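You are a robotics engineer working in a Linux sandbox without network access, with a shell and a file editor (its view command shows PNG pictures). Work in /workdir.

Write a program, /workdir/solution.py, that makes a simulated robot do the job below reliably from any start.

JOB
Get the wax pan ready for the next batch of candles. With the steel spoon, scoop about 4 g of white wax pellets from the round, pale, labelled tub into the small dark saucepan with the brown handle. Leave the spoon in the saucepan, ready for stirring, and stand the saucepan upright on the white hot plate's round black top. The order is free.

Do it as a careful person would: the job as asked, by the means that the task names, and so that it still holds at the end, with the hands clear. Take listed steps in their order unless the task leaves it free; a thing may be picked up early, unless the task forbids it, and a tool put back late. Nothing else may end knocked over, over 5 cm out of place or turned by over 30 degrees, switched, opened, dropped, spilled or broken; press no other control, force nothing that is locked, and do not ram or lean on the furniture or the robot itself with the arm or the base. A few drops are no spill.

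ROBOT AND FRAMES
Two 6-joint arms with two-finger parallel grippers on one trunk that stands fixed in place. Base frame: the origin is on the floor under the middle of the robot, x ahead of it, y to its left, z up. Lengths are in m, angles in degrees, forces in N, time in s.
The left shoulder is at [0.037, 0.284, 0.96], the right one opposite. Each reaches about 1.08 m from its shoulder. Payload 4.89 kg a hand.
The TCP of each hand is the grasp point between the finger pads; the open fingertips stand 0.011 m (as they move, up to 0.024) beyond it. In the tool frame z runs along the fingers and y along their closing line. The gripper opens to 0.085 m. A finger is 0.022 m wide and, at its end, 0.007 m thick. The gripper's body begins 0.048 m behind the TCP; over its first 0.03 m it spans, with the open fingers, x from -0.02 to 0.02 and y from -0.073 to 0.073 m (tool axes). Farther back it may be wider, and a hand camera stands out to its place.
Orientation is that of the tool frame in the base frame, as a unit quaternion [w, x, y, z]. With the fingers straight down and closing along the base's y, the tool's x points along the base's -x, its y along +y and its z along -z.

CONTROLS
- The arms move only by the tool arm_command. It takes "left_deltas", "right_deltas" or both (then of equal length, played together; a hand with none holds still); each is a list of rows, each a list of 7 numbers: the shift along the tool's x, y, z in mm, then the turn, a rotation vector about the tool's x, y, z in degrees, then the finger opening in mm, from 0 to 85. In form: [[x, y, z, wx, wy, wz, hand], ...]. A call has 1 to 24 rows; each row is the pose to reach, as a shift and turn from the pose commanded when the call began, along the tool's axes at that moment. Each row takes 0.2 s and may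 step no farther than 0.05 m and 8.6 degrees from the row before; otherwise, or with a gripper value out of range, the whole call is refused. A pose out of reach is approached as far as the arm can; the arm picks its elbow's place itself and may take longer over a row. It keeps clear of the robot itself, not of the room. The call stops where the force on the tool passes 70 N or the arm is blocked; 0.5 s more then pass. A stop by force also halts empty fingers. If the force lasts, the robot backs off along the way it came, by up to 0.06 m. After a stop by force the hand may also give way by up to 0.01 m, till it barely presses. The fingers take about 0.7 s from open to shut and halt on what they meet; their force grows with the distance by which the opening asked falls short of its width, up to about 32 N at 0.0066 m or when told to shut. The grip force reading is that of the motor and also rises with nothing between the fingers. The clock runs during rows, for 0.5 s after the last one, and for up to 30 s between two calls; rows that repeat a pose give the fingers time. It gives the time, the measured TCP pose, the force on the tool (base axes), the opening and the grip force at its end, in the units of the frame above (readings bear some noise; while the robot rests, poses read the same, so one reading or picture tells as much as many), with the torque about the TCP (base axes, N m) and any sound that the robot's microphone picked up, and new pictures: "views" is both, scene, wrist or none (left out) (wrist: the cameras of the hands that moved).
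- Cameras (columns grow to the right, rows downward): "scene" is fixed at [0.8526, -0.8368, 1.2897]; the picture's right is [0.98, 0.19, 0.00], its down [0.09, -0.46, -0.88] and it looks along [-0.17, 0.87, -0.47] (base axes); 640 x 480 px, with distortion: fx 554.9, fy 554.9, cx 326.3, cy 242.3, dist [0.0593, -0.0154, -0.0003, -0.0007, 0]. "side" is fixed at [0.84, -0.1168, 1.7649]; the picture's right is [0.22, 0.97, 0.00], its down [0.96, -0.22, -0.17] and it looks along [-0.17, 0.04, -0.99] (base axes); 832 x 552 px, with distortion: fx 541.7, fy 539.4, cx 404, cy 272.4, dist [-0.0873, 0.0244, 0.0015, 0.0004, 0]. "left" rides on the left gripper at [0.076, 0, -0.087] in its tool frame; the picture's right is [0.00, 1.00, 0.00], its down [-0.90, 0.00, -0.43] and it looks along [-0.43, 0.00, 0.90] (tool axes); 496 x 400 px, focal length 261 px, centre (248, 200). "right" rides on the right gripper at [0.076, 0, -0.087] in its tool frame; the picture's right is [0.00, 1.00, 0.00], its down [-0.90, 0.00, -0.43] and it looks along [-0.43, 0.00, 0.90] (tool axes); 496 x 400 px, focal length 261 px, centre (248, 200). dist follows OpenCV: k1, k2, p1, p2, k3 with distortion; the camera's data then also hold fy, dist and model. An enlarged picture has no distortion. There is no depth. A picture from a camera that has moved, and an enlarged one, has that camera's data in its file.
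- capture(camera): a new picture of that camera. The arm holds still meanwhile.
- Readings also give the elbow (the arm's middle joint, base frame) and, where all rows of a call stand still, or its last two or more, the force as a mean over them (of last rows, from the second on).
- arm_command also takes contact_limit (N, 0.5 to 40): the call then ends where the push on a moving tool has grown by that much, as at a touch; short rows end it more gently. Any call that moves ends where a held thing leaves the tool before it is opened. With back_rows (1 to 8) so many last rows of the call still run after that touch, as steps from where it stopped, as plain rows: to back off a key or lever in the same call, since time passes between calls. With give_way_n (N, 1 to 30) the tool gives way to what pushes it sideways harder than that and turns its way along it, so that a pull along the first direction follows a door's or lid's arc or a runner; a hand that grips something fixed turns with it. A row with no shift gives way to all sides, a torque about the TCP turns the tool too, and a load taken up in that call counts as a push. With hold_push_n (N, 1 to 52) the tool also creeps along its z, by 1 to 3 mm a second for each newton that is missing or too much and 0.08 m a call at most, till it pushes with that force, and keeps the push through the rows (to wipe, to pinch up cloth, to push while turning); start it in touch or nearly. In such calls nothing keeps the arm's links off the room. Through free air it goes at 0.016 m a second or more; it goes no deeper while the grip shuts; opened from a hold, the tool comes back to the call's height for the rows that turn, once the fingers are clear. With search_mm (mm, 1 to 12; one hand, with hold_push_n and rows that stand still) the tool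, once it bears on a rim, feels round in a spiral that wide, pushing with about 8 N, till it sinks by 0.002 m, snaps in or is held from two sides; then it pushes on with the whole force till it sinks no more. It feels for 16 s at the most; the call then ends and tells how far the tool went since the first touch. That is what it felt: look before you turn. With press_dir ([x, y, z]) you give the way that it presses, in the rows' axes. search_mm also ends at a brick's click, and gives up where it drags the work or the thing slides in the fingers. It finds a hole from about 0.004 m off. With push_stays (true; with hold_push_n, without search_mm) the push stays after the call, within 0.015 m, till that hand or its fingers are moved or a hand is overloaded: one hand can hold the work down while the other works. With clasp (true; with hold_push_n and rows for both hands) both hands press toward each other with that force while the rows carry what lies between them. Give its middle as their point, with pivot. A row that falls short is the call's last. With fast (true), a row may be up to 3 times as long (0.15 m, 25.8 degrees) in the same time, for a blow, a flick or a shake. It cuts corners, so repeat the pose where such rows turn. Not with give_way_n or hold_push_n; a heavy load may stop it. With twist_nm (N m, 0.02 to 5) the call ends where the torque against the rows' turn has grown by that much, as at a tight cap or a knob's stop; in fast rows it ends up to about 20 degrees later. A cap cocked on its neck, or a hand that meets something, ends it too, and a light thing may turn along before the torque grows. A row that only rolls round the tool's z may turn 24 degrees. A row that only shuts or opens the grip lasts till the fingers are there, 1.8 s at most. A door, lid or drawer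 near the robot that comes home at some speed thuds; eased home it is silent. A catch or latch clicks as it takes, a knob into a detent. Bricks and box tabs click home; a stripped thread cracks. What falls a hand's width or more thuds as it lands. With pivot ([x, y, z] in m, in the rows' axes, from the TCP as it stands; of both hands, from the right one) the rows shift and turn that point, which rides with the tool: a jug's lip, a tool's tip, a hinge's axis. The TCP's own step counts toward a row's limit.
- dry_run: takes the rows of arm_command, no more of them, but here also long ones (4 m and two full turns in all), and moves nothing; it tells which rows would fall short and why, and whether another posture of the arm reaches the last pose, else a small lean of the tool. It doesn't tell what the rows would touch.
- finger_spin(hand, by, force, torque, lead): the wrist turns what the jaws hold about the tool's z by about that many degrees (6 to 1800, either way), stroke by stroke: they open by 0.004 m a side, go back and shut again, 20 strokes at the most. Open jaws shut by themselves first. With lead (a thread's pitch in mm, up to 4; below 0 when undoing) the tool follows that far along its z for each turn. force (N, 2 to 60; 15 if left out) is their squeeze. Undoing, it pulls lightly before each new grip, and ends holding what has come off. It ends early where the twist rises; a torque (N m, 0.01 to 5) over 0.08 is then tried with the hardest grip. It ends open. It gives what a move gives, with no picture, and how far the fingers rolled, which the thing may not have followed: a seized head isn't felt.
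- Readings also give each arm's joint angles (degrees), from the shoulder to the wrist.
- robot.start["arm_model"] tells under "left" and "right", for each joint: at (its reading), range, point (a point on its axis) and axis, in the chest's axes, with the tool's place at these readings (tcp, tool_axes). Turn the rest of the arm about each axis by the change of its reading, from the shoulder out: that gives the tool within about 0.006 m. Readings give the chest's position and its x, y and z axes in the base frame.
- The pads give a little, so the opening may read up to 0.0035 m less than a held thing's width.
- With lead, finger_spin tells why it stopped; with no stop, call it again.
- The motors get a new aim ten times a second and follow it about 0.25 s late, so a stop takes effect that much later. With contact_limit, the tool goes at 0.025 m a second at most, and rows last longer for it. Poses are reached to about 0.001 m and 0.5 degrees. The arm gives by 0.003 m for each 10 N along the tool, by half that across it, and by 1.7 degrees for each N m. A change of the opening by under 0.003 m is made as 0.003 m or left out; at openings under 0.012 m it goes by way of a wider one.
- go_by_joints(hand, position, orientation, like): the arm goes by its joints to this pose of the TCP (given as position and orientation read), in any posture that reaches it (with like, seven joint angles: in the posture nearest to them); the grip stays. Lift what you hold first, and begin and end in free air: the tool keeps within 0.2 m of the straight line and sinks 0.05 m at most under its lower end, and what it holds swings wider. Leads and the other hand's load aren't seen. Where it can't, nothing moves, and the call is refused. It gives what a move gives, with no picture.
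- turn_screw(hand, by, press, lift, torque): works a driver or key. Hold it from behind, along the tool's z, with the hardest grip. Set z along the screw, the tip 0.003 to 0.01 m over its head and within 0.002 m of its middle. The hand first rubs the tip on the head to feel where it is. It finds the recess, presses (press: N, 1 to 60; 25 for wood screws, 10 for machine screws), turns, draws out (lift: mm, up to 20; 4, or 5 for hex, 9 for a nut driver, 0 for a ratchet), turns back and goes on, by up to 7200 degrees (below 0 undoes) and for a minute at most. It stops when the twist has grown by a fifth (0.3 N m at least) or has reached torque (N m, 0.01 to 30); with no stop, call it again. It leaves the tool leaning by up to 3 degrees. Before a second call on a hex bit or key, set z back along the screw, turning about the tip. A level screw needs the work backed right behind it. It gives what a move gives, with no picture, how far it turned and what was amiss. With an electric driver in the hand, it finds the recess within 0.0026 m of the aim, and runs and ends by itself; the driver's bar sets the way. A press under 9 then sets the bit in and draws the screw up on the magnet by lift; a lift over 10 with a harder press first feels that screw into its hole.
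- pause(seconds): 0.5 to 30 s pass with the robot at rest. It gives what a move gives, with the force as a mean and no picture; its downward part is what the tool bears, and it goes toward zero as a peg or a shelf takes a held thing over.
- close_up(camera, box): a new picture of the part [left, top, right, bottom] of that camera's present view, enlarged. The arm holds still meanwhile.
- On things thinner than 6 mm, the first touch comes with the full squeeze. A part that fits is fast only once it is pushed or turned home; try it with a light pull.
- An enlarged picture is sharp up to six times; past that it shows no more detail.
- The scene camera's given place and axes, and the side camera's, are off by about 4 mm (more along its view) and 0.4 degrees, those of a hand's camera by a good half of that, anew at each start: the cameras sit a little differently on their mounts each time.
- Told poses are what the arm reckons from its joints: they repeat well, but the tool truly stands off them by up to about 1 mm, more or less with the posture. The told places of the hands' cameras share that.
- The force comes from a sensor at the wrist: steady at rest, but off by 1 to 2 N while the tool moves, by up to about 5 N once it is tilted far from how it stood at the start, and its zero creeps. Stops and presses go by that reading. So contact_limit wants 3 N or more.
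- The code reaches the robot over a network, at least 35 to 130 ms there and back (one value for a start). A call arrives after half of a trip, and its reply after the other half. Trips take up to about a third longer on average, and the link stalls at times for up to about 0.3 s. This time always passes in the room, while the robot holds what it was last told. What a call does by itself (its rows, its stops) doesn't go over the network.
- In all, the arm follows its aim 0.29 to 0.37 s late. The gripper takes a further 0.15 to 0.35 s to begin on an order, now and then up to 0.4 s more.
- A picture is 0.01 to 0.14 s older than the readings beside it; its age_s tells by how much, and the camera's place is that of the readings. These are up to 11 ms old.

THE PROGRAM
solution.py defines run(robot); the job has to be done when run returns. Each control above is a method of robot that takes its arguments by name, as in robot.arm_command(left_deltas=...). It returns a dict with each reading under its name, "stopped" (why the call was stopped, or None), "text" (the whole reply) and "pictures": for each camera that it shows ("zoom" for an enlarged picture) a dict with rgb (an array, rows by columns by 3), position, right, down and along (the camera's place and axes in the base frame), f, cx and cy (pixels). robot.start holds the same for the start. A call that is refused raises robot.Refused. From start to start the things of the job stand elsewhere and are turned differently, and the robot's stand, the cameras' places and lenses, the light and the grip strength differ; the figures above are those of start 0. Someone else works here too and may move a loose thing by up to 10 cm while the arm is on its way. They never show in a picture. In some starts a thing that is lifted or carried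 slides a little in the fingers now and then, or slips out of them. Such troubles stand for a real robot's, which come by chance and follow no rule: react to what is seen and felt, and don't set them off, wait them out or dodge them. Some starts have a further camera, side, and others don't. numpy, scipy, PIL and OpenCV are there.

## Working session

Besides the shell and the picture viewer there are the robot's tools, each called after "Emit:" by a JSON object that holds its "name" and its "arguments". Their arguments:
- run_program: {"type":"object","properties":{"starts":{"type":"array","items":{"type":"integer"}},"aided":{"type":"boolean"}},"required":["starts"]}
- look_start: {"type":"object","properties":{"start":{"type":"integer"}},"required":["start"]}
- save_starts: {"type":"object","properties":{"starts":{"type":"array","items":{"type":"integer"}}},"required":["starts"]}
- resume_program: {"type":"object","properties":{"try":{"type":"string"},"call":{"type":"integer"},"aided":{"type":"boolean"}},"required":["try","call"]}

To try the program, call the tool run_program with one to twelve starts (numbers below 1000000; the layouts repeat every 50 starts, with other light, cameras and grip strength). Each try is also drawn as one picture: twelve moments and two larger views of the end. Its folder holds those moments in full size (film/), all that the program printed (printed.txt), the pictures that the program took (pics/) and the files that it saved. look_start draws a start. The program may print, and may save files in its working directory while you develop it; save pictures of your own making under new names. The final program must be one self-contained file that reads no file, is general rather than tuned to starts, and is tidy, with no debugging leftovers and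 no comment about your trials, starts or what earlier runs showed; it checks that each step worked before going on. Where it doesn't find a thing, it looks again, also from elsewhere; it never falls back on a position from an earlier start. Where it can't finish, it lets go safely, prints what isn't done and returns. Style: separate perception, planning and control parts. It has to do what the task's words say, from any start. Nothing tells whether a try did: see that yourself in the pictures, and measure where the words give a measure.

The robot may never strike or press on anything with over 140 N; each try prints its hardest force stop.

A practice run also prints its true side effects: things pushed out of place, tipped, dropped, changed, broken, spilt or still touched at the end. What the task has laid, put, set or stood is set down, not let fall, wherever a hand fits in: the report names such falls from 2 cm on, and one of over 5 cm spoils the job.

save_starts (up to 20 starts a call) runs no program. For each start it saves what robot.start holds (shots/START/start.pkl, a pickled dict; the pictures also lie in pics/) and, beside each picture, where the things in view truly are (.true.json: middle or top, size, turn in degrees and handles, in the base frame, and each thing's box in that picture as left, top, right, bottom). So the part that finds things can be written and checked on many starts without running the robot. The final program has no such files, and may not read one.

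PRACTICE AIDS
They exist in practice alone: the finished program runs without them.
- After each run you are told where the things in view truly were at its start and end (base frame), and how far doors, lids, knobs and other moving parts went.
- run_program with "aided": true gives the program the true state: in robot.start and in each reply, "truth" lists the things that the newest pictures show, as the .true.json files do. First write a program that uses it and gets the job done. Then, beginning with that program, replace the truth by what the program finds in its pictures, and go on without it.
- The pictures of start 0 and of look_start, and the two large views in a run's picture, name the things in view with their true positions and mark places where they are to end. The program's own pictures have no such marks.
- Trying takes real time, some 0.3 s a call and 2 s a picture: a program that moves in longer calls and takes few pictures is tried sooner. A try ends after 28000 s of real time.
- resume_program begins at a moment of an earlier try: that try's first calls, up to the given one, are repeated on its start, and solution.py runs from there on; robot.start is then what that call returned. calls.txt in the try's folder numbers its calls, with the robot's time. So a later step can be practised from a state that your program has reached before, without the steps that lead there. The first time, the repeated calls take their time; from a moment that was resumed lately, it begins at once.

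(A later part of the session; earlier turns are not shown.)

```bash
cd /workdir; cat src/g_job.py
```

```text
# =============================================================================
# The job
# =============================================================================

GRAMS = 4.0
THIN = 0.006  # the spoon's handle is thinner than this, and wider


def needed(plan, what):
    if plan is None:
        raise Stuck('found no way to ' + what)
    return plan


class Job:
    """The steps of the job. Each keeps its progress here, so that work can go on after a setback."""

    def __init__(self, robot):
        self.robot = robot
        self.things, self.arms = {}, {}
        self.plan = Planner(robot.start, self.things)
        self.arms.update({side: Arm(robot, side, self.arms) for side in OTHER})
        self.left, self.right = self.arms['left'], self.arms['right']
        self.last_seen = self.facing = self.backing = None
        self.load = self.poured = 0.0
        self.pan_staged = self.by_faces = self.dosed = False
        self.spoon_laid = self.spoon_checked = self.pan_placed = False

    def work(self):
        self.survey()
        if not (self.spoon_laid or self.right.holding):
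            self.locate_spoon()
            if (self.poured or self.load) and stands_in(self.things['spoon'], self.things['pan']):
                self.reseat_spoon()
            else:
                self.make_room()
                self.take_spoon()
        if not (self.dosed or self.poured):
            self.dose()
        if not self.spoon_laid:
            self.serve()
        self.carry_pan()

    def undone(self):
        steps = {'the pellets in the pan': self.poured, 'the spoon in the pan': self.spoon_laid,
                 'the pan on the hot plate': self.pan_placed}
        return [step for step, done in steps.items() if not done]

    # ---- Moving and looking ------------------------------------------------

    def go(self, arm, goal):
        level = bool(arm.holding and self.load)
        path = self.plan.transit(arm.side, arm.pose, goal, arm.opening, arm.other.pose, level)
        arm.follow(needed(path, f'move the {arm.side} arm'))

    def stand_back(self, arm):
        """Take an arm out of the other one's way; with the spoon it waits over the tub."""
        if not arm.holding:
            goal = self.plan.rest(arm.side, arm.pose)
        elif 'tub' in self.things and self.facing is not None:
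            goal = self.plan.over(self.things['tub'], self.facing)
        else:
            return
        if apart(arm.pose, goal) > 0.02:
            self.go(arm, goal)

    def survey(self):
        """Find the things on the table, looking from further places while one is missing."""
        names = [name for name in OUTLINES if name != 'spoon' or not (self.right.holding or self.spoon_laid)]
        missing = [name for name in names if name not in self.things]
        for views in self.searches() if missing else ():
            if self.plan.table is None:
                self.plan.table = table_outline(views)
            for name in missing[:]:
                frame = find(name, views, self.things.get('plate') if name == 'pan' and self.poured else None)
                if frame is not None:
                    self.things[name] = frame
                    missing.remove(name)
            if not missing:
                break
        if set(missing) - {'spoon'}:
            raise Stuck('found no ' + ' and no '.join(missing))

    def searches(self):
        """Sets of views: of the spot where a thing went missing, then of the whole table from ever new places."""
        if self.last_seen is not None:
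            yield self.look_down_on(self.last_seen)
        fixed = [camera for camera in self.robot.start['pictures'] if camera not in OTHER]
        for turn in range(3):
            views = []
            for arm in self.arms.values():
                if not arm.holding:
                    self.stand_back(arm.other)
                    views += self.look_from(arm, self.plan.survey_poses(arm.side)[turn])
            for camera in fixed if turn else ():
                views.append(View(self.robot.capture(camera=camera)['pictures'][camera], on_hand=False))
            yield views

    def look_from(self, arm, frames):
        views = []
        for frame in frames:
            self.go(arm, frame)
            views.append(arm.look())
        return views

    def look_down_on(self, spot):
        """Views of a spot from three sides, by a free hand."""
        arm = self.left if spot[1] > 0.1 or self.right.holding else self.right
        self.stand_back(arm.other)
        frames = self.plan.viewpoints(arm.side, spot, arm.pose, arm.other.pose, 0.08)
        return self.look_from(arm, needed(frames, 'look at the table'))

    def sight(self, arm, name):
        """Check with a hand's camera that a thing is still there, and take its exact place."""
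        seen = track(name, arm.look(), self.things[name])
        if seen is None:
            raise Setback(name, 'is no longer in its place')
        self.things[name] = seen
        return seen

    def pinch(self, arm, name, least, most):
        """Shut the fingers and check that what they hold is as wide as it should be."""
        opening = arm.opening
        arm.grip(0)
        if not least < arm.gap < most:
            arm.grip(opening)
            arm.straight(backed(arm.pose, 0.07), 0.02)
            raise Setback(name, 'was not between the fingers', arm.ahead(0.1))
        arm.holding, self.by_faces = name, arm.gap < THIN

    def leave(self, arm):
        """Let go of what has been set down, and lift the hand."""
        if arm.holding == 'pan':
            arm.grip(PAN_OPENING)
            arm.straight(raised(arm.pose, 0.08), 0.02)
        else:
            arm.grip(SPOON_OPENING)
            arm.follow(through(descent(arm.pose)[::-1], 0.02))

    # ---- Taking the spoon --------------------------------------------------

    def locate_spoon(self):
        """Take the spoon's full pose where it was last seen or, if it was seen nowhere, at the tub or the pan."""
        known = 'spoon' in self.things
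        for guess in [self.things['spoon']] if known else [lying_at(place(self.things[name])) for name in RIMS]:
            views = self.look_down_on(place(guess @ SPOON_MIDDLE))
            for name in RIMS:
                seen = find(name, views[1:2])
                if seen is not None and apart(seen, self.things[name]) < 0.13:
                    self.things[name] = seen
            spoon = spoon_pose(views, guess, self.things)
            if spoon is not None and self.plan.on_table(place(spoon @ SPOON_MIDDLE)) > 0.01:
                self.things['spoon'] = spoon
                return
        raise Setback('spoon', 'is not where it should be') if known else Stuck('found no spoon')

    def take_spoon(self):
        """The right hand takes the handle, offered by the left one unless it stands free.

        Where there is no room for that, the spoon is laid elsewhere first.
        """
        self.load, self.dosed = 0.0, False
        for _ in range(6):
            spoon = self.things['spoon']
            if self.plan.can_take(spoon):
                self.stand_back(self.left)
                self.take_faces(spoon)
                self.load = 0.0 if self.poured else GRAMS
                return
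            offer = self.plan.offering(spoon)
            if offer:
                self.hand_over(*offer)
                return
            parking = self.plan.parking(spoon)
            if parking:
                self.park_spoon(*parking)
            else:
                self.drag_spoon(*needed(self.plan.dragging(spoon), 'get hold of the spoon'))
            self.locate_spoon()
        raise Stuck('there is no room to take the spoon by its handle')

    def pinch_edges(self, arm, grip):
        """Feel down over the spoon and pinch it. Returns its pose, and the tool's in its frame."""
        spoon = self.things['spoon']
        self.stand_back(arm.other)
        arm.opening = SPOON_OPENING
        self.go(arm, descent(grounded(spoon @ grip))[0])
        if lies_flat(spoon) and place(grip)[0] > -0.09:
            spoon = self.sight(arm, 'spoon')
        goal = grounded(spoon @ grip)
        arm.follow(through([arm.pose, backed(goal, 0.035), backed(goal, 0.014)], 0.02))
        arm.feel(backed(goal, -0.006), 3.5)
        height = arm.pose[2, 3] - goal[2, 3]
        if height > 0.004:
            raise Setback('spoon', 'could not be reached', place(goal))
        arm.straight(raised(goal, height + 0.001))
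        self.pinch(arm, 'spoon', THIN, 0.018)
        del self.things['spoon']
        return spoon, inverse(spoon) @ arm.pose

    def drag_spoon(self, side, tool, shift):
        arm = self.arms[side]
        self.stand_back(arm.other)
        arm.opening = 0
        self.go(arm, descent(tool)[0])
        arm.follow(through([*descent(tool)[:2], backed(tool, 0.015)], 0.02))
        arm.feel(backed(tool, -0.008), 3.5)
        arm.follow([arm.pose] * 5 + list(through([arm.pose, shifted(arm.pose, shift)], 0.004)), hold_push_n=5)
        arm.follow(through(descent(arm.pose)[::-1], 0.02))
        self.things['spoon'] = shifted(self.things['spoon'], shift)

    def park_spoon(self, side, grip, way):
        arm = self.arms[side]
        hold = self.pinch_edges(arm, grip)[1]
        goal = grounded(way[-1] @ hold)
        arm.follow(through([arm.pose, *(way[1:-1] @ hold), raised(goal, 0.01)], 0.015))
        arm.feel(goal, 3.5)
        self.leave(arm)
        self.things['spoon'] = way[-1]

    def hand_over(self, grip, offered):
        arm = self.left
        hold = self.pinch_edges(arm, grip)[1]
        arm.follow(through([arm.pose, raised(arm.pose, 0.008), offered @ hold], 0.008, 5))
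        self.take_faces(offered)

    def take_faces(self, spoon):
        """The right hand comes from behind and takes the handle's flat faces."""
        self.right.opening = SPOON_OPENING
        self.go(self.right, backed(spoon @ FIRM_GRIP, 0.07))
        if self.left.holding and self.left.gap < THIN:
            raise Setback('spoon', 'twisted in the fingers', place(spoon @ SPOON_MIDDLE))
        self.pinch_faces(spoon)

    def pinch_faces(self, spoon):
        """The right hand shuts on the handle, the left one lets go, and the spoon is lifted."""
        left, right = self.left, self.right
        self.plan.spoon_hold = FIRM_GRIP
        right.straight(spoon @ FIRM_GRIP, 0.012)
        self.pinch(right, 'spoon', 0.001, THIN)
        self.things.pop('spoon', None)
        if left.holding:
            left.grip(SPOON_OPENING)
            left.straight(backed(left.pose, 0.06), 0.02)
            self.stand_back(left)
        right.straight(raised(right.pose, 0.1), 0.012)

    def regrip(self):
        """Stand a spoon that has slid in the fingers in the tub, and take its handle afresh."""
        self.hover('tub', self.facing)
        self.right.follow(self.plan.resting(self.facing))
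        self.right.grip(SPOON_OPENING)
        self.pinch_faces(self.right.pose @ inverse(self.plan.spoon_hold))

    def put_spoon_down(self):
        """Lower the spoon into the tub until it bears on the rim, and let it slide off the opened fingers."""
        arm = self.right
        self.stand_back(arm)
        arm.feel(raised(arm.pose, -0.14), 3.5)
        spot = arm.ahead(0.06)
        arm.grip(SPOON_OPENING)
        arm.straight(backed(arm.pose, 0.07), 0.008)
        return spot

    # ---- Dosing ------------------------------------------------------------

    def dose(self):
        """Get the right load on the spoon: scoop while it is too small, shed over the tub while too large."""
        self.stage_pan()
        self.facing, self.backing = needed(self.plan.scoop_yaws(), 'scoop')
        self.stand_back(self.left)
        self.empty_spoon()
        empty, steepest = self.inspect(), 0.0
        for attempt in range(36):
            if not self.plan.holds_well():
                self.regrip()
                self.inspect()
                self.load = 0.0
            if abs(self.load - GRAMS) < min(0.3 + 0.02 * attempt, 0.65):
                self.dosed = True
                return
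            if self.load > GRAMS:
                steepest = shedding_pitch(self.load - GRAMS, steepest)
                self.shed(steepest)
            else:
                steepest = 0.0
                self.scoop()
            self.load = self.inspect().grams(empty)
        raise Stuck('the right amount of pellets would not stay on the spoon')

    def inspect(self):
        """Show the spoon's bowl to the left camera over the tub, and note how it lies in the fingers."""
        self.hover('tub', self.facing)
        spoon, views = self.right.pose @ inverse(self.plan.spoon_hold), []
        self.left.opening = PAN_OPENING
        for eye in self.plan.inspecting(self.backing):
            self.go(self.left, eye)
            views.append(self.left.close_up(place(spoon @ pose((-0.012, 0, 0))), 0.12))
        bowl = Bowl(views, self.right.pose @ inverse(self.plan.spoon_hold))
        if bowl.agreement < 0.4:
            raise Setback('spoon', 'lay badly in the fingers', self.put_spoon_down())
        self.plan.spoon_hold = inverse(bowl.frame) @ self.right.pose
        return bowl

    def hover(self, name, yaw):
        """Hold the spoon over the tub or the pan. Returns how far that stands from where it was thought."""
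        before = self.things[name]
        self.go(self.right, self.plan.over(before, yaw))
        return place(self.sight(self.right, name)) - place(before)

    def scoop(self):
        """One stroke through the pellets, while the left hand backs the tub."""
        self.hover('tub', self.facing)
        way_down = self.plan.steadying(self.backing)
        self.go(self.left, way_down[0])
        self.left.follow(way_down)
        self.load = GRAMS
        for path in self.plan.scoop(self.facing):
            self.right.follow(path)
        self.left.follow(way_down[::-1])

    def shed(self, pitch):
        """Tip the spoon this far over the tub, and back."""
        path = self.plan.shedding(self.facing, pitch)
        self.right.follow(path)
        self.right.follow(path[::-1])

    def empty_spoon(self):
        if self.load:
            self.hover('tub', self.facing)
            self.shed(SHED[-1][2])
            self.load = 0.0

    def serve(self):
        """Turn the spoon over low in the pan, turn it back and leave it leaning on the rim."""
        arm = self.right
        self.stage_pan()
        yaw, paths = needed(self.plan.serving(self.things['pan']), 'empty the spoon into the pan')
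        self.stand_back(self.left)
        offset = self.hover('pan', yaw)
        pour, lay, way_back = (shifted(path, offset) for path in paths)
        self.poured, self.load = self.poured + self.load, 0.0
        arm.follow(pour)
        arm.follow(lay)
        arm.grip(SPOON_OPENING)
        self.things['spoon'], self.spoon_laid = arm.pose @ inverse(self.plan.spoon_hold), True
        arm.follow(way_back)

    def reseat_spoon(self):
        """Set a spoon that fell into the pan properly against the rim, away from the pan's handle."""
        self.poured, self.load = self.poured + self.load, 0.0
        self.spoon_laid = self.spoon_checked = True
        plan = self.plan.reseating(self.things['spoon'])
        if plan is None:
            return
        side, grip, swing = plan
        arm, axis = self.arms[side], place(self.things['pan'])
        spoon, hold = self.pinch_edges(arm, grip)
        lifted = [swung(raised(spoon, 0.008), axis, angle) for angle in np.linspace(0, swing, 9)]
        spoon = swung(spoon, axis, swing)
        arm.follow(through(lifted, 0.008) @ hold)
        arm.feel(spoon @ hold, 3.5)
        self.leave(arm)
        self.things['spoon'] = spoon

    # ---- The pan -----------------------------------------------------------

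    def make_room(self):
        """While both hands are free, put the pan where it leaves some play and doesn't bar the spoon's way."""
        if not self.pan_staged:
            self.stage_pan(0.012, self.plan.spoon_lane())
            self.pan_staged = True

    def stage_pan(self, play=0.0, lane=NO_SOLID):
        """Slide and turn the pan on the table, if the arms can't do the rest where it stands."""
        pan, filled = self.things['pan'], self.spoon_laid
        if self.plan.pan_fits(pan, filled, play, lane):
            return
        slide = self.plan.pan_slide(filled, self.right.pose if self.right.holding else None, lane)
        if slide is None and play:
            return self.stage_pan()
        side, grip, path = needed(slide, 'bring the pan within reach')
        arm = self.arms[side]
        self.stand_back(arm.other)
        arm.opening = PAN_OPENING
        self.go(arm, raised(pan @ grip, 0.08))
        seen = turned_to_handle(arm.look(), pan)
        if seen is None or abs(wrap(yaw_of(seen) - yaw_of(pan))) > 6:
            raise Setback('pan', 'is no longer in its place')
        self.take_handle(arm, pan @ grip)
        arm.follow(path @ grip)
        self.things['pan'] = path[-1]
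        self.leave(arm)

    def take_handle(self, arm, goal):
        arm.straight(raised(goal, 0.04), 0.02)
        if arm.feel(goal, 5):
            raise Setback('pan', 'could not be reached')
        self.pinch(arm, 'pan', 0.012, 0.024)

    def carry_pan(self):
        """The left hand carries the pan by its handle while the right camera watches the hot plate."""
        arm = self.left
        self.stage_pan()
        yaw = needed(self.plan.carry_yaw(self.things['pan']), 'carry the pan')
        self.go(self.right, needed(self.plan.watching(self.things['pan'], yaw, self.right.pose), 'see the hot plate'))
        arm.opening = PAN_OPENING
        self.go(arm, raised(self.things['pan'] @ CARRYING_GRIP, 0.05))
        pan = self.sight(arm, 'pan')
        self.check_spoon(pan)
        self.take_handle(arm, pan @ CARRYING_GRIP)
        self.check_plate(pan)
        hold = self.pan_in_hand(CARRYING_GRIP)
        for stage in range(1, 5):
            arm.straight(self.plan.carry(pan, yaw)[stage] @ hold, 0.006 if stage < 3 else 0.012, 4)
            hold = self.pan_in_hand(hold)
            if stage == 3:
                self.check_plate(pan)
        goal = self.plan.carry(pan, yaw)[-1]
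        arm.straight(raised(goal, 0.012) @ hold, 0.008, 3)
        if not arm.feel(raised(goal, -0.012) @ hold, 4):
            raise Stuck('the pan did not meet the hot plate')
        self.leave(arm)
        self.check_result(goal)

    def pan_in_hand(self, hold):
        """The left tool's pose in the frame of the pan it holds, as its camera shows that."""
        arm = self.left
        seen, agreement = fit_outline([arm.look()], OUTLINES['pan'], arm.pose @ inverse(hold), (9, 9, 15, 0, 5, 2))
        return inverse(seen) @ arm.pose if agreement > LEAST_AGREEMENT['pan'] else hold

    def check_spoon(self, pan):
        """Before the pan is lifted: the spoon has to lean in it, clear of its handle."""
        if not self.spoon_checked:
            spoon = leaning_spoon([self.left.look()], 'pan', pan)
            if spoon is None or abs(swing_clear(yaw_of(spoon), pan)) > 20:
                raise Setback('spoon', 'does not lean in the pan as it should', place(pan))

    def check_plate(self, pan):
        """See that the hot plate is still there; if not, take the hand back over the pan's old place."""
        try:
            if apart(pan, self.things['plate']) > 0.13:
                self.sight(self.right, 'plate')
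        except Setback:
            back = pan @ CARRYING_GRIP
            self.left.straight(raised(back, self.left.pose[2, 3] - back[2, 3]), 0.015, 4)
            raise

    def check_result(self, pan):
        views = [arm.look() for arm in self.arms.values()]
        if all(track('pan', view, pan) is None for view in views):
            raise Setback('pan', 'does not stand on the hot plate')
        self.things['spoon'] = pan @ inverse(self.things['pan']) @ self.things['spoon']
        self.things['pan'], self.pan_placed = pan, True
        self.spoon_laid = (any(leaning_spoon([view], 'pan', pan) is not None for view in views)
                           or leaning_spoon(self.look_down_on(place(pan)), 'pan', pan) is not None)

    # ---- Trouble -----------------------------------------------------------

    def recover(self, setback):
        """Forget what was known of the thing and take the hands clear, ready to look again."""
        lost = self.things.pop(setback.name, None)
        self.last_seen = place(lost) if setback.near is None else setback.near
        self.spoon_checked = False
        if setback.name == 'spoon':
            self.spoon_laid = False
            self.plan.necks.reverse()
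            if setback.near is not None:
                self.things['spoon'] = lying_at(setback.near) if lost is None else lost
        self.free_hands()

    def free_hands(self):
        """Set down straight below what is held from above, and lift low hands."""
        for arm in self.arms.values():
            if arm.holding and not (arm is self.right and self.by_faces):
                arm.feel(raised(arm.pose, -0.11), 4)
                self.leave(arm)
            if arm.pose[2, 3] < TABLE + 0.13:
                arm.straight(raised(arm.pose, TABLE + 0.14 - arm.pose[2, 3]), 0.02)

    def let_go(self):
        self.free_hands()
        if self.right.holding:
            self.put_spoon_down()
            self.free_hands()


def run(robot):
    job = Job(robot)
    try:
        for _ in range(10):
            try:
                job.work()
                break
            except Setback as setback:
                print(f'{setback}; looking again.')
                job.recover(setback)
    except (Stuck, Setback, robot.Refused) as trouble:
        print(f'Stopping: {trouble}.')
    try:
        job.let_go()
    except (Stuck, Setback, robot.Refused) as trouble:
        print(f'Could not take the hands clear: {trouble}.')
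    if job.undone():
        print('Not done: ' + '; '.join(job.undone()) + '.')
    else:
        print(f'Done, with about {job.poured:.1f} g of pellets.')
```

```bash
cd /workdir; cat src/e_planning.py
```

```text
SPOON_OPENING, PAN_OPENING, WIDE_OPEN = 0.026, 0.045, 0.085
LOW, HIGH = 0.012, 0.09
OTHER = {'left': 'right', 'right': 'left'}

# Upright cylinders (x, y, radius, height) that cover each thing, in its own frame.
SOLIDS = {
    'tub': [(0, 0, 0.056, TUB_HEIGHT)],
    'pan': [(0, 0, 0.05, PAN_HEIGHT)] + [(x, 0, 0.014, 0.066) for x in np.arange(0.06, 0.17, 0.02)],
    'plate': [(0, 0, 0.105, PLATE_HEIGHT)],
    'spoon': [(0, 0, 0.024, 0.002)] + [(-x, 0, 0.011, 0.004) for x in np.arange(0.035, 0.15, 0.015)],
}
NO_SOLID = np.array([[9.0, 9.0, 0, 0]])

# Ways of the spoon's tip: distance past the vessel's middle, height over the table, pitch.
CARRYING_PITCH = 27
STROKE = [(-0.005, 0.04, 60), (0.005, 0.011, 58), (0.038, 0.012, 43), (0.041, 0.03, 33),
          (0.042, 0.05, CARRYING_PITCH), (0.03, 0.11, CARRYING_PITCH)]
SHED = [(0.015, 0.12, CARRYING_PITCH), (0.012, 0.084, 35), (0, 0.076, 60), (-0.005, 0.075, 80)]
REST = [SHED[0], (0.015, 0.06, 39), (0.015, 0.02, 39)]
DIP = [(0.02, 0.1, CARRYING_PITCH), (0.022, 0.05, 30), (0.022, 0.026, 33)]
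LAY = [DIP[-1], (0.033, 0.02, 37), (0.033, 0.007, 33)]


def solids_of(name, frames):
    """A thing's cylinders (x, y, radius, top) in the base frame, for one pose or several."""
    shape = np.array(SOLIDS[name])
    tops = transform(frames, shape[:, [0, 1, 3]])
    radii = np.broadcast_to(shape[:, 2], tops.shape[:-1])
    return np.stack([tops[..., 0], tops[..., 1], radii, tops[..., 2]], -1).reshape(-1, 4)


def plan_gap(a, b):
    """The least distance between two sets of cylinders, seen from above."""
    return (length(a[:, None, :2] - b[:, :2]) - a[:, None, 2] - b[:, 2]).min()


def ball_gap(a, b):
    """The least distance between two sets of balls."""
    a, b = a[..., :, None, :], b[..., None, :, :]
    return (length(a[..., :3] - b[..., :3]) - a[..., 3] - b[..., 3]).min()


# Off the table the spoon can only be pinched by the edges of its neck, where it may twist. For the work,
# the left hand tilts it up that way and the right one takes the handle's flat faces from behind.
FIRM_GRIP = pose((-0.096, 0, -0.003), pitch=80.5) @ pose((0, 0, -0.0235), yaw=90)


def edge_grip(spoon, at, lean=0, roll=0, turn=0):
    """The tool in the spoon's frame, pinching the edges from above at this x."""
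    spot = pose((at, 0, np.interp(at, SPOON_EDGE[:, 0], SPOON_EDGE[:, 2])), roll=180 * face_down(spoon) + roll)
    return spot @ pose(pitch=-lean, roll=180) @ pose((0, 0, -0.011), turn)


def grounded(frame):
    """The tool's pose, raised if its fingertips, opened for the spoon, would be below the table top."""
    corners = np.array(list(product((-0.011, 0.011), (-0.02, 0.02), (0.023,))))
    return raised(frame, max(0, TABLE - transform(frame, corners)[:, 2].min()))


def descent(tool):
    """The way down to a pinch from above; its last stretch runs along the fingers."""
    return [raised(backed(tool, 0.03), 0.06), backed(tool, 0.03), tool]


def lies_flat(spoon):
    return abs(pitch_of(spoon)) < 12 and spoon[2, 3] < TABLE + 0.02


def stands_in(spoon, pan):
    return length((place(spoon) - place(pan))[:2]) < PAN_RADIUS and spoon[2, 3] < pan[2, 3] + PAN_HEIGHT


def swing_clear(yaw, pan):
    """How far a spoon in the pan has to be swung from this direction to leave room at the pan's handle."""
    across = wrap(yaw - yaw_of(pan))
    return np.clip(across, -100, 100) - across


def sliding_grip(lean, flipped):
    """The tool in the pan's frame, pinching the handle from above."""
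    return pose(handle_point(0.1) + 0.004 * UP, pitch=lean) @ DOWN @ pose(yaw=180 * flipped)


CARRYING_GRIP = pose(handle_point(0.084), pitch=58) @ DOWN @ pose((0, 0, -0.002))
# The left tool's pose beside the tub, x along the stroke, where its open fingertips keep the tub from sliding.
BACKSTOP = pose((0.068, 0, 0.04), pitch=45) @ DOWN


def tip_frames(vessel, yaw, way):
    """Poses of the spoon's tip along a way through a tub or pan."""
    return [pose(place(vessel) + out * heading(yaw) + height * UP, yaw, pitch) for out, height, pitch in way]


def shedding_pitch(excess, steepest):
    """A pitch at which up to this many grams slide off the spoon, beyond the steepest that its load has borne."""
    return max(steepest, 40.5) + 2.5 * max(excess, 1)


def camera_poses(eye, target, slopes):
    """Tool poses, all round the line of sight, that show the target at these slopes in the picture."""
    sight = unit(target - eye)
    for slope, roll in product(slopes, range(0, 360, 15)):
        aim = Rotation.align_vectors([sight], [unit(np.r_[slope, 1] @ CAMERA_AXES)])[0]
        frame = pose(eye)
        frame[:3, :3] = (Rotation.from_rotvec(sight * roll, degrees=True) * aim).as_matrix()
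        yield frame @ inverse(CAMERA)


def orbited(frame, target, by):
    """The tool's pose after a turn about the target that shifts its camera by about this much."""
    sight = place(frame @ CAMERA) - target
    turn = pose(target)
    turn[:3, :3] = Rotation.align_vectors([unit(sight + by)], [unit(sight)])[0].as_matrix()
    return turn @ shifted(frame, -target)


class Planner:
    """Chooses grips and paths that the arms reach and that keep clear of the things and of each other."""

    def __init__(self, start, things):
        self.reach = {side: Reach(start, side) for side in OTHER}
        self.things = things
        self.table = None
        self.spoon_hold = FIRM_GRIP
        self.necks = [-0.044, -0.056]

    def supposing(self, pan):
        """A planner for the same scene with the pan elsewhere."""
        plan = copy(self)
        plan.things = {**self.things, 'pan': pan}
        return plan

    # ---- Clearance ---------------------------------------------------------

    def solids(self, *skipped):
        return np.concatenate([NO_SOLID] + [
            solids_of(name, frame) for name, frame in self.things.items() if name not in skipped])

    def on_table(self, point):
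        return cv2.pointPolygonTest(self.table, (float(point[0]), float(point[1])), True)

    def balls(self, side, path, opening):
        hand = hand_balls(opening)
        radii = np.broadcast_to(hand[:, 3:], (len(path), len(hand), 1))
        placed = np.concatenate([transform(path, hand[:, :3]), radii], -1)
        return np.concatenate([placed, self.reach[side].solve(path)[1]], 1)

    def clearance(self, side, path, opening, *skipped, other=None):
        """The least distance of the arm from what it must not touch; nearness to its own limits counts too."""
        path, reach = np.asarray(path), self.reach[side]
        balls = self.balls(side, path, opening)
        limits = [reach.slack(reach.solve(path)[0]) / 500, 3 * ball_gap(balls[:, :-5], balls[:, -3:]) - 0.007]
        balls, solids = balls.reshape(-1, 4), self.solids(*skipped)
        aside = np.maximum(length(balls[:, None, :2] - solids[:, :2]) - solids[:, 2], 0)
        above = np.maximum(balls[:, None, 2] - solids[:, 3], 0)
        bulky = balls[balls[:, 3] > 0.014]
        gaps = [*limits, np.hypot(aside, above) - balls[:, 3:], bulky[:, 2] - bulky[:, 3] - TABLE]
        if other is not None:
            others = self.balls(OTHER[side], np.reshape(other, (-1, 4, 4)), PAN_OPENING)
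            gaps.append(ball_gap(balls, others) - 0.02)
        return min(gap.min() for gap in gaps)

    def clear(self, *args, margin=0.008, **options):
        return self.clearance(*args, **options) >= margin

    # ---- Moves through free air --------------------------------------------

    def transit(self, side, a, b, opening, other, level=False):
        """A clear path from a to b, over the things if need be; level keeps a held spoon from swaying."""
        reach = self.reach[side]
        join = (lambda p, q: through([p, q], 0.025, 6)) if level else reach.swing
        room = max(self.clearance(side, [a], opening, other=other), -0.015)
        room = min(room, max(self.clearance(side, [b], opening, other=other), 0)) - 0.004
        roll = reach.roll(b) - reach.roll(a)
        ends = [(a, b)] if level else [(a, b), (a @ pose(yaw=roll), b), (a, b @ pose(yaw=-roll))]
        for margin, rolled, height, pull in product((0.02, 0.008), ends, (0, 0.2, 0.27, 0.34), (0, 0.15, 0.3)):
            tops = [raised(end, max(0, TABLE + height - end[2, 3])) for end in (a, *rolled, b)]
            inner = [shifted(top, pull * (reach.base - place(top)) * (1, 1, 0)) for top in tops[1:3]]
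            stops = [a, tops[0], *inner, tops[3], b]
            legs = [join(p, q)[1:] for p, q in zip(stops, stops[1:]) if not np.allclose(p, q)]
            path = np.concatenate([a[None], *legs])
            if self.clear(side, path, opening, other=other, margin=min(margin, room)):
                return path
        return None

    def rest(self, side, now):
        """A pose out of the way on the arm's own side, with the wrist rolled as it is now."""
        reach = self.reach[side]
        spot = reach.base * (1, 1.4, 1) + (0.46, 0, 0.14)
        roll = np.clip(reach.roll(now), -140, 140)
        options = [pose(spot, yaw) @ DOWN for yaw in range(0, 360, 10)]
        return min(options, key=lambda frame: abs(reach.roll(frame) - roll))

    def survey_poses(self, side):
        """High poses from which a hand's camera sees the table, in pairs for its near and far part."""
        out = np.sign(self.reach[side].base[1])
        return [[pose((x + ahead, y * out, 1.26), pitch=pitch) @ DOWN @ inverse(CAMERA)
                 for ahead, pitch in ((0, 8), (0.065, -10))] for x, y in ((0.66, 0.19), (0.66, 0.38), (0.58, 0.04))]

    def viewpoints(self, side, target, near, other, spread=0.0):
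        """Three poses, this far around one spot, that look down on the target; little wrist roll from near."""
        reach = self.reach[side]
        roll = reach.roll(near)
        for aside in (0, 35, 70):
            home, options = bearing(reach.base - target) - aside * np.sign(reach.base[1]), []
            for back in np.array([0.18, 0.24, 0.3, 0.36]) - 2 * spread:
                frames = camera_poses(target + 0.28 * UP + back * heading(home), target, [(0, -0.33)])
                options += [(back + abs(reach.roll(frame) - roll) / 600, frame) for frame in frames]
            for frame in cheapest(options):
                frames = [orbited(frame, target, spread * heading(home + way)) for way in (120, 0, -120)]
                if self.clear(side, frames, WIDE_OPEN, other=other, margin=0.015):
                    return frames
        return None

    # ---- The spoon ---------------------------------------------------------

    def pinch_spots(self, spoon):
        """Where along the spoon its edges can be pinched, best first; face down, its neck lies too low."""
        return ([-0.074] if face_down(spoon) else self.necks + [-0.08]) + [-0.1, -0.12]

    def can_pick(self, side, tool):
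        """Whether a hand gets down to a pinch, and the table lets its fingertips reach below the spoon's edge."""
        return (apart(tool, grounded(tool)) < 0.0102
                and self.clear(side, through(descent(grounded(tool)), 0.02), SPOON_OPENING, 'spoon', margin=0.005))

    def can_take(self, spoon):
        """Whether the right hand can take the faces of the handle, and lift the spoon, from this pose."""
        path = [backed(spoon @ FIRM_GRIP, by) for by in (0, 0.07)]
        return self.clear('right', [*path, *raised(path, 0.1)], SPOON_OPENING, 'spoon', margin=0.005)

    def offering(self, spoon, leans=(0, 15, -15)):
        """The left hand's grip on the lying spoon, and the tilted pose in which the right one can take it."""
        for lean in leans if lies_flat(spoon) else ():
            grip = edge_grip(spoon, self.pinch_spots(spoon)[0], lean)
            if not self.can_pick('left', spoon @ grip):
                continue
            for pitch, turn in product((35, 50), (0, -20, 20)):
                tilt = (pitch - 19, 180) if face_down(spoon) else (pitch, 0)
                offered = pose((*spoon[:2, 3], TABLE + 0.027), yaw_of(spoon) + turn, *tilt)
                giving = [backed(offered @ grip, by) for by in (0.005, 0.07)]
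                if self.clear('left', giving, SPOON_OPENING, 'spoon') and self.can_take(offered):
                    return grip, offered
        return None

    def picks(self, spoon, rolls):
        """For each hand, either way round, the plainest grip with which it can pick the spoon up."""
        for side, turn in product(('right', 'left'), (0, 180)):
            grips = (edge_grip(spoon, at, lean, roll, turn) for roll, lean, at in product(
                rolls, (0, 15, -15, 30, -30), self.pinch_spots(spoon)))
            grip = first(grip for grip in grips if self.can_pick(side, spoon @ grip))
            if grip is not None:
                yield side, grip

    def parking(self, spoon):
        """Hand, grip and the spoon's way to bare table from which the left hand can offer it."""
        ways = self.parking_ways(spoon)
        for rolls, leans, play in (((0,), (0,), 0.012), ((0, 7, -7, 14, -14), (0, 15, -15), 0.006)):
            picks = list(self.picks(spoon, rolls))
            for way in ways if picks else ():
                if all(self.offering(way[-1] @ pose((0, off, 0), roll=roll), leans)
                       for off, roll in product((-play, play, 0), (-5, 5))):
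                    for side, grip in picks:
                        path = [grounded(frame @ grip) for frame in through(way[1:], 0.02)]
                        if self.clear(side, path, SPOON_OPENING, 'spoon', margin=0.005):
                            return side, grip, way
        return None

    def parking_ways(self, spoon):
        """The spoon's ways to places on bare table: first those that stay low, clear of things and of the edge."""
        others, flat, plate = self.solids('spoon'), lies_flat(spoon), place(self.things['plate'])

        def room(*frames):
            return min(0.008, plan_gap(solids_of('spoon', through(frames, 0.02)), others))

        steps = [spoon] + [shifted(spoon, far * heading(way)) for far in (0.02, 0.04) for way in range(0, 360, 30)]
        steps = [step for step in steps if flat and room(spoon, step) >= room(spoon) and room(step) >= 0.008]
        lying = spoon if flat else raised(SPOON_LIE, TABLE) @ pose(roll=180 * face_down(spoon))
        options = []
        for x, y, yaw in product(np.arange(0.56, plate[0] - 0.07, 0.02), np.arange(-0.3, plate[1] + 0.23, 0.03),
                                 (40, 65, 90, 115)):
            spot = pose((x, y, lying[2, 3]), yaw, pitch_of(lying), roll_of(lying))
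            shape = solids_of('spoon', spot)
            inside = min(map(self.on_table, shape))
            if inside > 0.035 and plan_gap(shape, others) > 0.02:
                cost = apart(spot, spoon) / 2 + abs(yaw - 80) / 600 - 3 * min(inside, 0.1)
                options.append((cost + 0.3, [spoon, *raised([spoon, spot], HIGH), spot]))
                step = first(step for step in steps if room(step, spot) >= 0.008)
                if step is not None:
                    options.append((cost, [spoon, *raised([spoon, step, spot], LOW), spot]))
        return cheapest(options)

    def dragging(self, spoon):
        """Hand, pose and shift with which shut fingertips draw a hemmed-in spoon away from what it lies against."""
        def room(shift):
            shape = solids_of('spoon', shifted(spoon, shift))
            return min(plan_gap(shape, self.solids('spoon')), *map(self.on_table, shape[:-3]))

        shift = max(0.04 * heading(np.arange(0, 360, 30)), key=room)
        spots = transform(spoon, SPOON_SPINE[[5, 6, 4, 8]]) if lies_flat(spoon) else ()
        for lean, spot, side, yaw in product((0, 15, 30), spots, ('right', 'left'), range(0, 360, 30)):
            tool = backed(pose(spot, yaw, lean) @ DOWN, 0.025)
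            if self.clear(side, descent(tool) + descent(shifted(tool, shift)), 0, 'spoon', margin=0.005):
                return side, tool, shift
        return None

    def spoon_lane(self):
        """The stretch of table that the spoon needs for a low way, if only the pan bars that."""
        def low_way(plan):
            parking = plan.parking(spoon)
            return parking[2] if parking and apart(*parking[2][:2]) < 2 * LOW else None

        spoon = self.things['spoon']
        if self.offering(spoon) or low_way(self):
            return NO_SOLID
        way = low_way(self.supposing(pose(NO_SOLID[0, :3])))
        if way is None:
            return NO_SOLID
        return np.r_[solids_of('spoon', through(way, 0.02)), [[*place(way[-1] @ SPOON_MIDDLE)[:2], 0.06, 0]]]

    def by_tip(self, frames, step=0.01, turn=5.0):
        """The tool's path that takes the held spoon's tip through the frames."""
        return through(frames, step, turn) @ inverse(SPOON_TIP) @ self.spoon_hold

    def over(self, vessel, yaw):
        """The tool's pose with the spoon above a vessel, whose rim its camera then sees."""
        return self.by_tip(tip_frames(vessel, yaw, [(0.015, 0.135, CARRYING_PITCH)]))[0]

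    def scoop(self, yaw):
        """The way down into the tub and the stroke through the pellets."""
        tub = self.things['tub']
        down = [STROKE[-1], (STROKE[0][0], 0.07, STROKE[0][2]), STROKE[0]]
        return (self.by_tip(tip_frames(tub, yaw, down), 0.015, 8),
                self.by_tip(tip_frames(tub, yaw, STROKE), 0.005, 3))

    def steadying(self, yaw):
        """The left hand's way down to the side of the tub toward which a stroke pushes it."""
        return through(descent(pose(place(self.things['tub']), yaw) @ BACKSTOP), 0.015)

    def inspecting(self, yaw):
        """Three poses of the left hand that look into the spoon's bowl over the tub."""
        return [pose(place(self.things['tub']), yaw) @ shifted(BACKSTOP, (0.045, aside, 0.15))
                for aside in (-0.035, 0, 0.035)]

    def scoop_yaws(self, most_skew=30):
        """The direction of the strokes and the side from which the tub is backed, with room for both hands."""
        for skew, yaw in product(range(0, most_skew + 1, 15), (100, 90, 110, 80, 120, 70, 130, 60)):
            right = np.array([self.over(self.things['tub'], yaw), *np.concatenate(self.scoop(yaw))])
            left = [*self.inspecting(yaw + skew), *self.steadying(yaw + skew)]
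            if (self.clear('left', left, PAN_OPENING, 'tub', 'spoon', other=right[::3])
                    and self.clear('right', right, 0.01, 'tub', 'spoon')):
                return yaw, yaw + skew
        return None

    def resting(self, yaw):
        """The path that stands the spoon in the pellets, its handle at the tub's rim."""
        return self.by_tip(tip_frames(self.things['tub'], yaw, REST), 0.008, 4)

    def holds_well(self):
        """Whether the spoon's handle still lies in the middle of the finger pads."""
        slid = transform(FIRM_GRIP @ inverse(self.spoon_hold), SPOON_PINCH[None])[0] - SPOON_PINCH
        return abs(slid[0]) < 0.014 and abs(slid[1]) < 0.008

    def shedding(self, yaw, pitch):
        """The path that tips the spoon this far over the tub."""
        full = np.array(SHED)
        pitches = np.r_[full[full[:, 2] < pitch, 2], pitch]
        way = np.stack([np.interp(pitches, full[:, 2], column) for column in full.T], -1)
        return self.by_tip(tip_frames(self.things['tub'], yaw, way), 0.01, 4)

    def serving(self, pan):
        """The spoon's direction, its handle well away from the pan's, and the paths that turn it over
        inside the pan, stand it against the rim and take the hand back."""
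        yaws = [yaw for yaw in (75, 90, 60, 105, 45, 30, 120) if not swing_clear(yaw, pan)]
        for yaw, way in product(yaws, (1, -1)):
            dip = tip_frames(pan, yaw, DIP)
            turned = dip[-1] @ pose(roll=140 * way)
            lay = self.by_tip([turned] + tip_frames(pan, yaw, LAY), 0.006, 8.4)
            paths = self.by_tip(dip + [turned], 0.012, 8.4), lay, through([lay[-1], backed(lay[-1], 0.08)], 0.02)
            if self.clear('right', [self.over(pan, yaw), *np.concatenate(paths)], SPOON_OPENING, 'pan', 'spoon'):
                return yaw, paths
        return None

    def reseating(self, spoon):
        """Hand, grip and the turn about the pan's axis that takes the spoon in it away from the pan's handle."""
        pan = self.things['pan']
        swing = swing_clear(yaw_of(spoon), pan)
        for at, lean, side, turn in product((-0.1, -0.12), (0, 15, 30, -15), ('right', 'left'), (0, 180)):
            tool = spoon @ edge_grip(spoon, at, lean, turn=turn)
            path = [swung(tool, place(pan), angle) for angle in np.linspace(0, swing, 9)]
            if self.clear(side, descent(tool) + path + descent(path[-1])[::-1], SPOON_OPENING, 'pan', 'spoon'):
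                return side, inverse(spoon) @ tool, swing
        return None

    # ---- The pan -----------------------------------------------------------

    def carry_yaw(self, pan):
        """The handle's direction on the hot plate, if the left hand can carry the pan there."""
        return first(yaw for yaw in sorted(range(70, 250, 5), key=lambda yaw: abs(wrap(yaw - yaw_of(pan))))
                     if self.clear('left', through(self.carry(pan, yaw), 0.04) @ CARRYING_GRIP, PAN_OPENING,
                                   'pan', 'spoon'))

    def carry(self, pan, yaw):
        """The pan's poses: where it stands, just off the table, lifted, beside the hot plate, above it and on it."""
        goal = pose(place(self.things['plate']) + PLATE_HEIGHT * UP, yaw)
        way = through([raised(pan, goal[2, 3] + 0.025 - pan[2, 3]), raised(goal, 0.025)], 0.01)
        beside = way[np.abs(apart(way, way[-1]) - 0.14).argmin()]
        return [pan, raised(pan, LOW), way[0], beside, way[-1], goal]

    def watching(self, pan, yaw, near):
        """A pose from which the right hand's camera sees the hot plate while the left hand carries the pan."""
        hand = through(self.carry(pan, yaw), 0.06, 20) @ CARRYING_GRIP
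        return first(self.viewpoints('right', place(self.things['plate']), near, [hand, raised(hand, 0.08)]) or ())

    def pan_fits(self, pan, filled, play=0.0, lane=NO_SOLID):
        """Whether the remaining steps can be done with the pan here, or up to play off it."""
        if plan_gap(solids_of('pan', pan), lane) < 0.03:
            return False
        for off in ((play, play, 0), (play, -play, 0), (0, 0, 0)):
            moved = shifted(pan, off)
            if not filled and self.serving(moved) is None:
                return False
            if self.carry_yaw(moved) is None:
                return False
        return filled or bool(self.supposing(shifted(pan, (0, -play / 2, 0))).scoop_yaws(0 if play > 0.005 else 30))

    def pan_slide(self, filled, busy, lane):
        """Hand, grip and the pan's path along the table to a place where the rest can be done.

        busy is the pose of the right hand, if that holds the spoon.
        """
        pan, plate = self.things['pan'], place(self.things['plate'])
        goals = [pose((x, y, TABLE), yaw) for x, y, yaw in product(
            np.arange(0.56, plate[0] - 0.14, 0.02), np.arange(-0.12, 0.3, 0.02), (95, 110, 125))]
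        goals.sort(key=lambda goal: apart(goal, pan) + abs(yaw_of(goal) - 110) / 400)
        others = self.solids('pan', *['spoon'] * filled)
        for play, goal in product((0.02, 0.01, 0.004), goals):
            if (self.on_table(place(goal)) > 0.06 + play and plan_gap(solids_of('pan', goal), others) > 0.03 + play
                    and self.pan_fits(goal, filled, play, lane)):
                slide = self.slide_to(goal, filled, busy)
                if slide:
                    return slide
        return None

    def slide_to(self, goal, filled, busy):
        pan, sides = self.things['pan'], list(OTHER) if busy is None else ['left']
        others = self.solids('pan', *['spoon'] * filled)
        room = min(0.025, plan_gap(solids_of('pan', pan), others) - 0.002)
        edge = min(0.065, self.on_table(place(pan)) - 0.002)
        short = wrap(yaw_of(goal) - yaw_of(pan))
        turntables = [place(pan), place(goal)] + [
            place(pan) + far * heading(way) for far in (0.05, 0.1, 0.16) for way in range(0, 360, 45)]
        for spot, turn in product(turntables, (short, short - np.copysign(360, short))):
            turning = [pose(spot, yaw_of(pan) + share * turn) for share in np.linspace(0, 1, 4)]
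            path = through([pan, *turning, goal], 0.01, 5)
            if self.on_table(spot) < edge or plan_gap(solids_of('pan', path), others) < room:
                continue
            for lean, side, flipped in product((0, 20, -20), sides, (False, True)):
                grip = sliding_grip(lean, flipped)
                hand = [raised(pan @ grip, 0.08), *(path @ grip), raised(goal @ grip, 0.08)]
                if self.clear(side, hand, PAN_OPENING, 'pan', 'spoon', other=busy):
                    return side, grip, path
        return None


def first(options):
    return next(iter(options), None)


def cheapest(options):
    """The second parts of (cost, option) pairs, by rising cost."""
    return [option for _, option in sorted(options, key=lambda pair: pair[0])]
```

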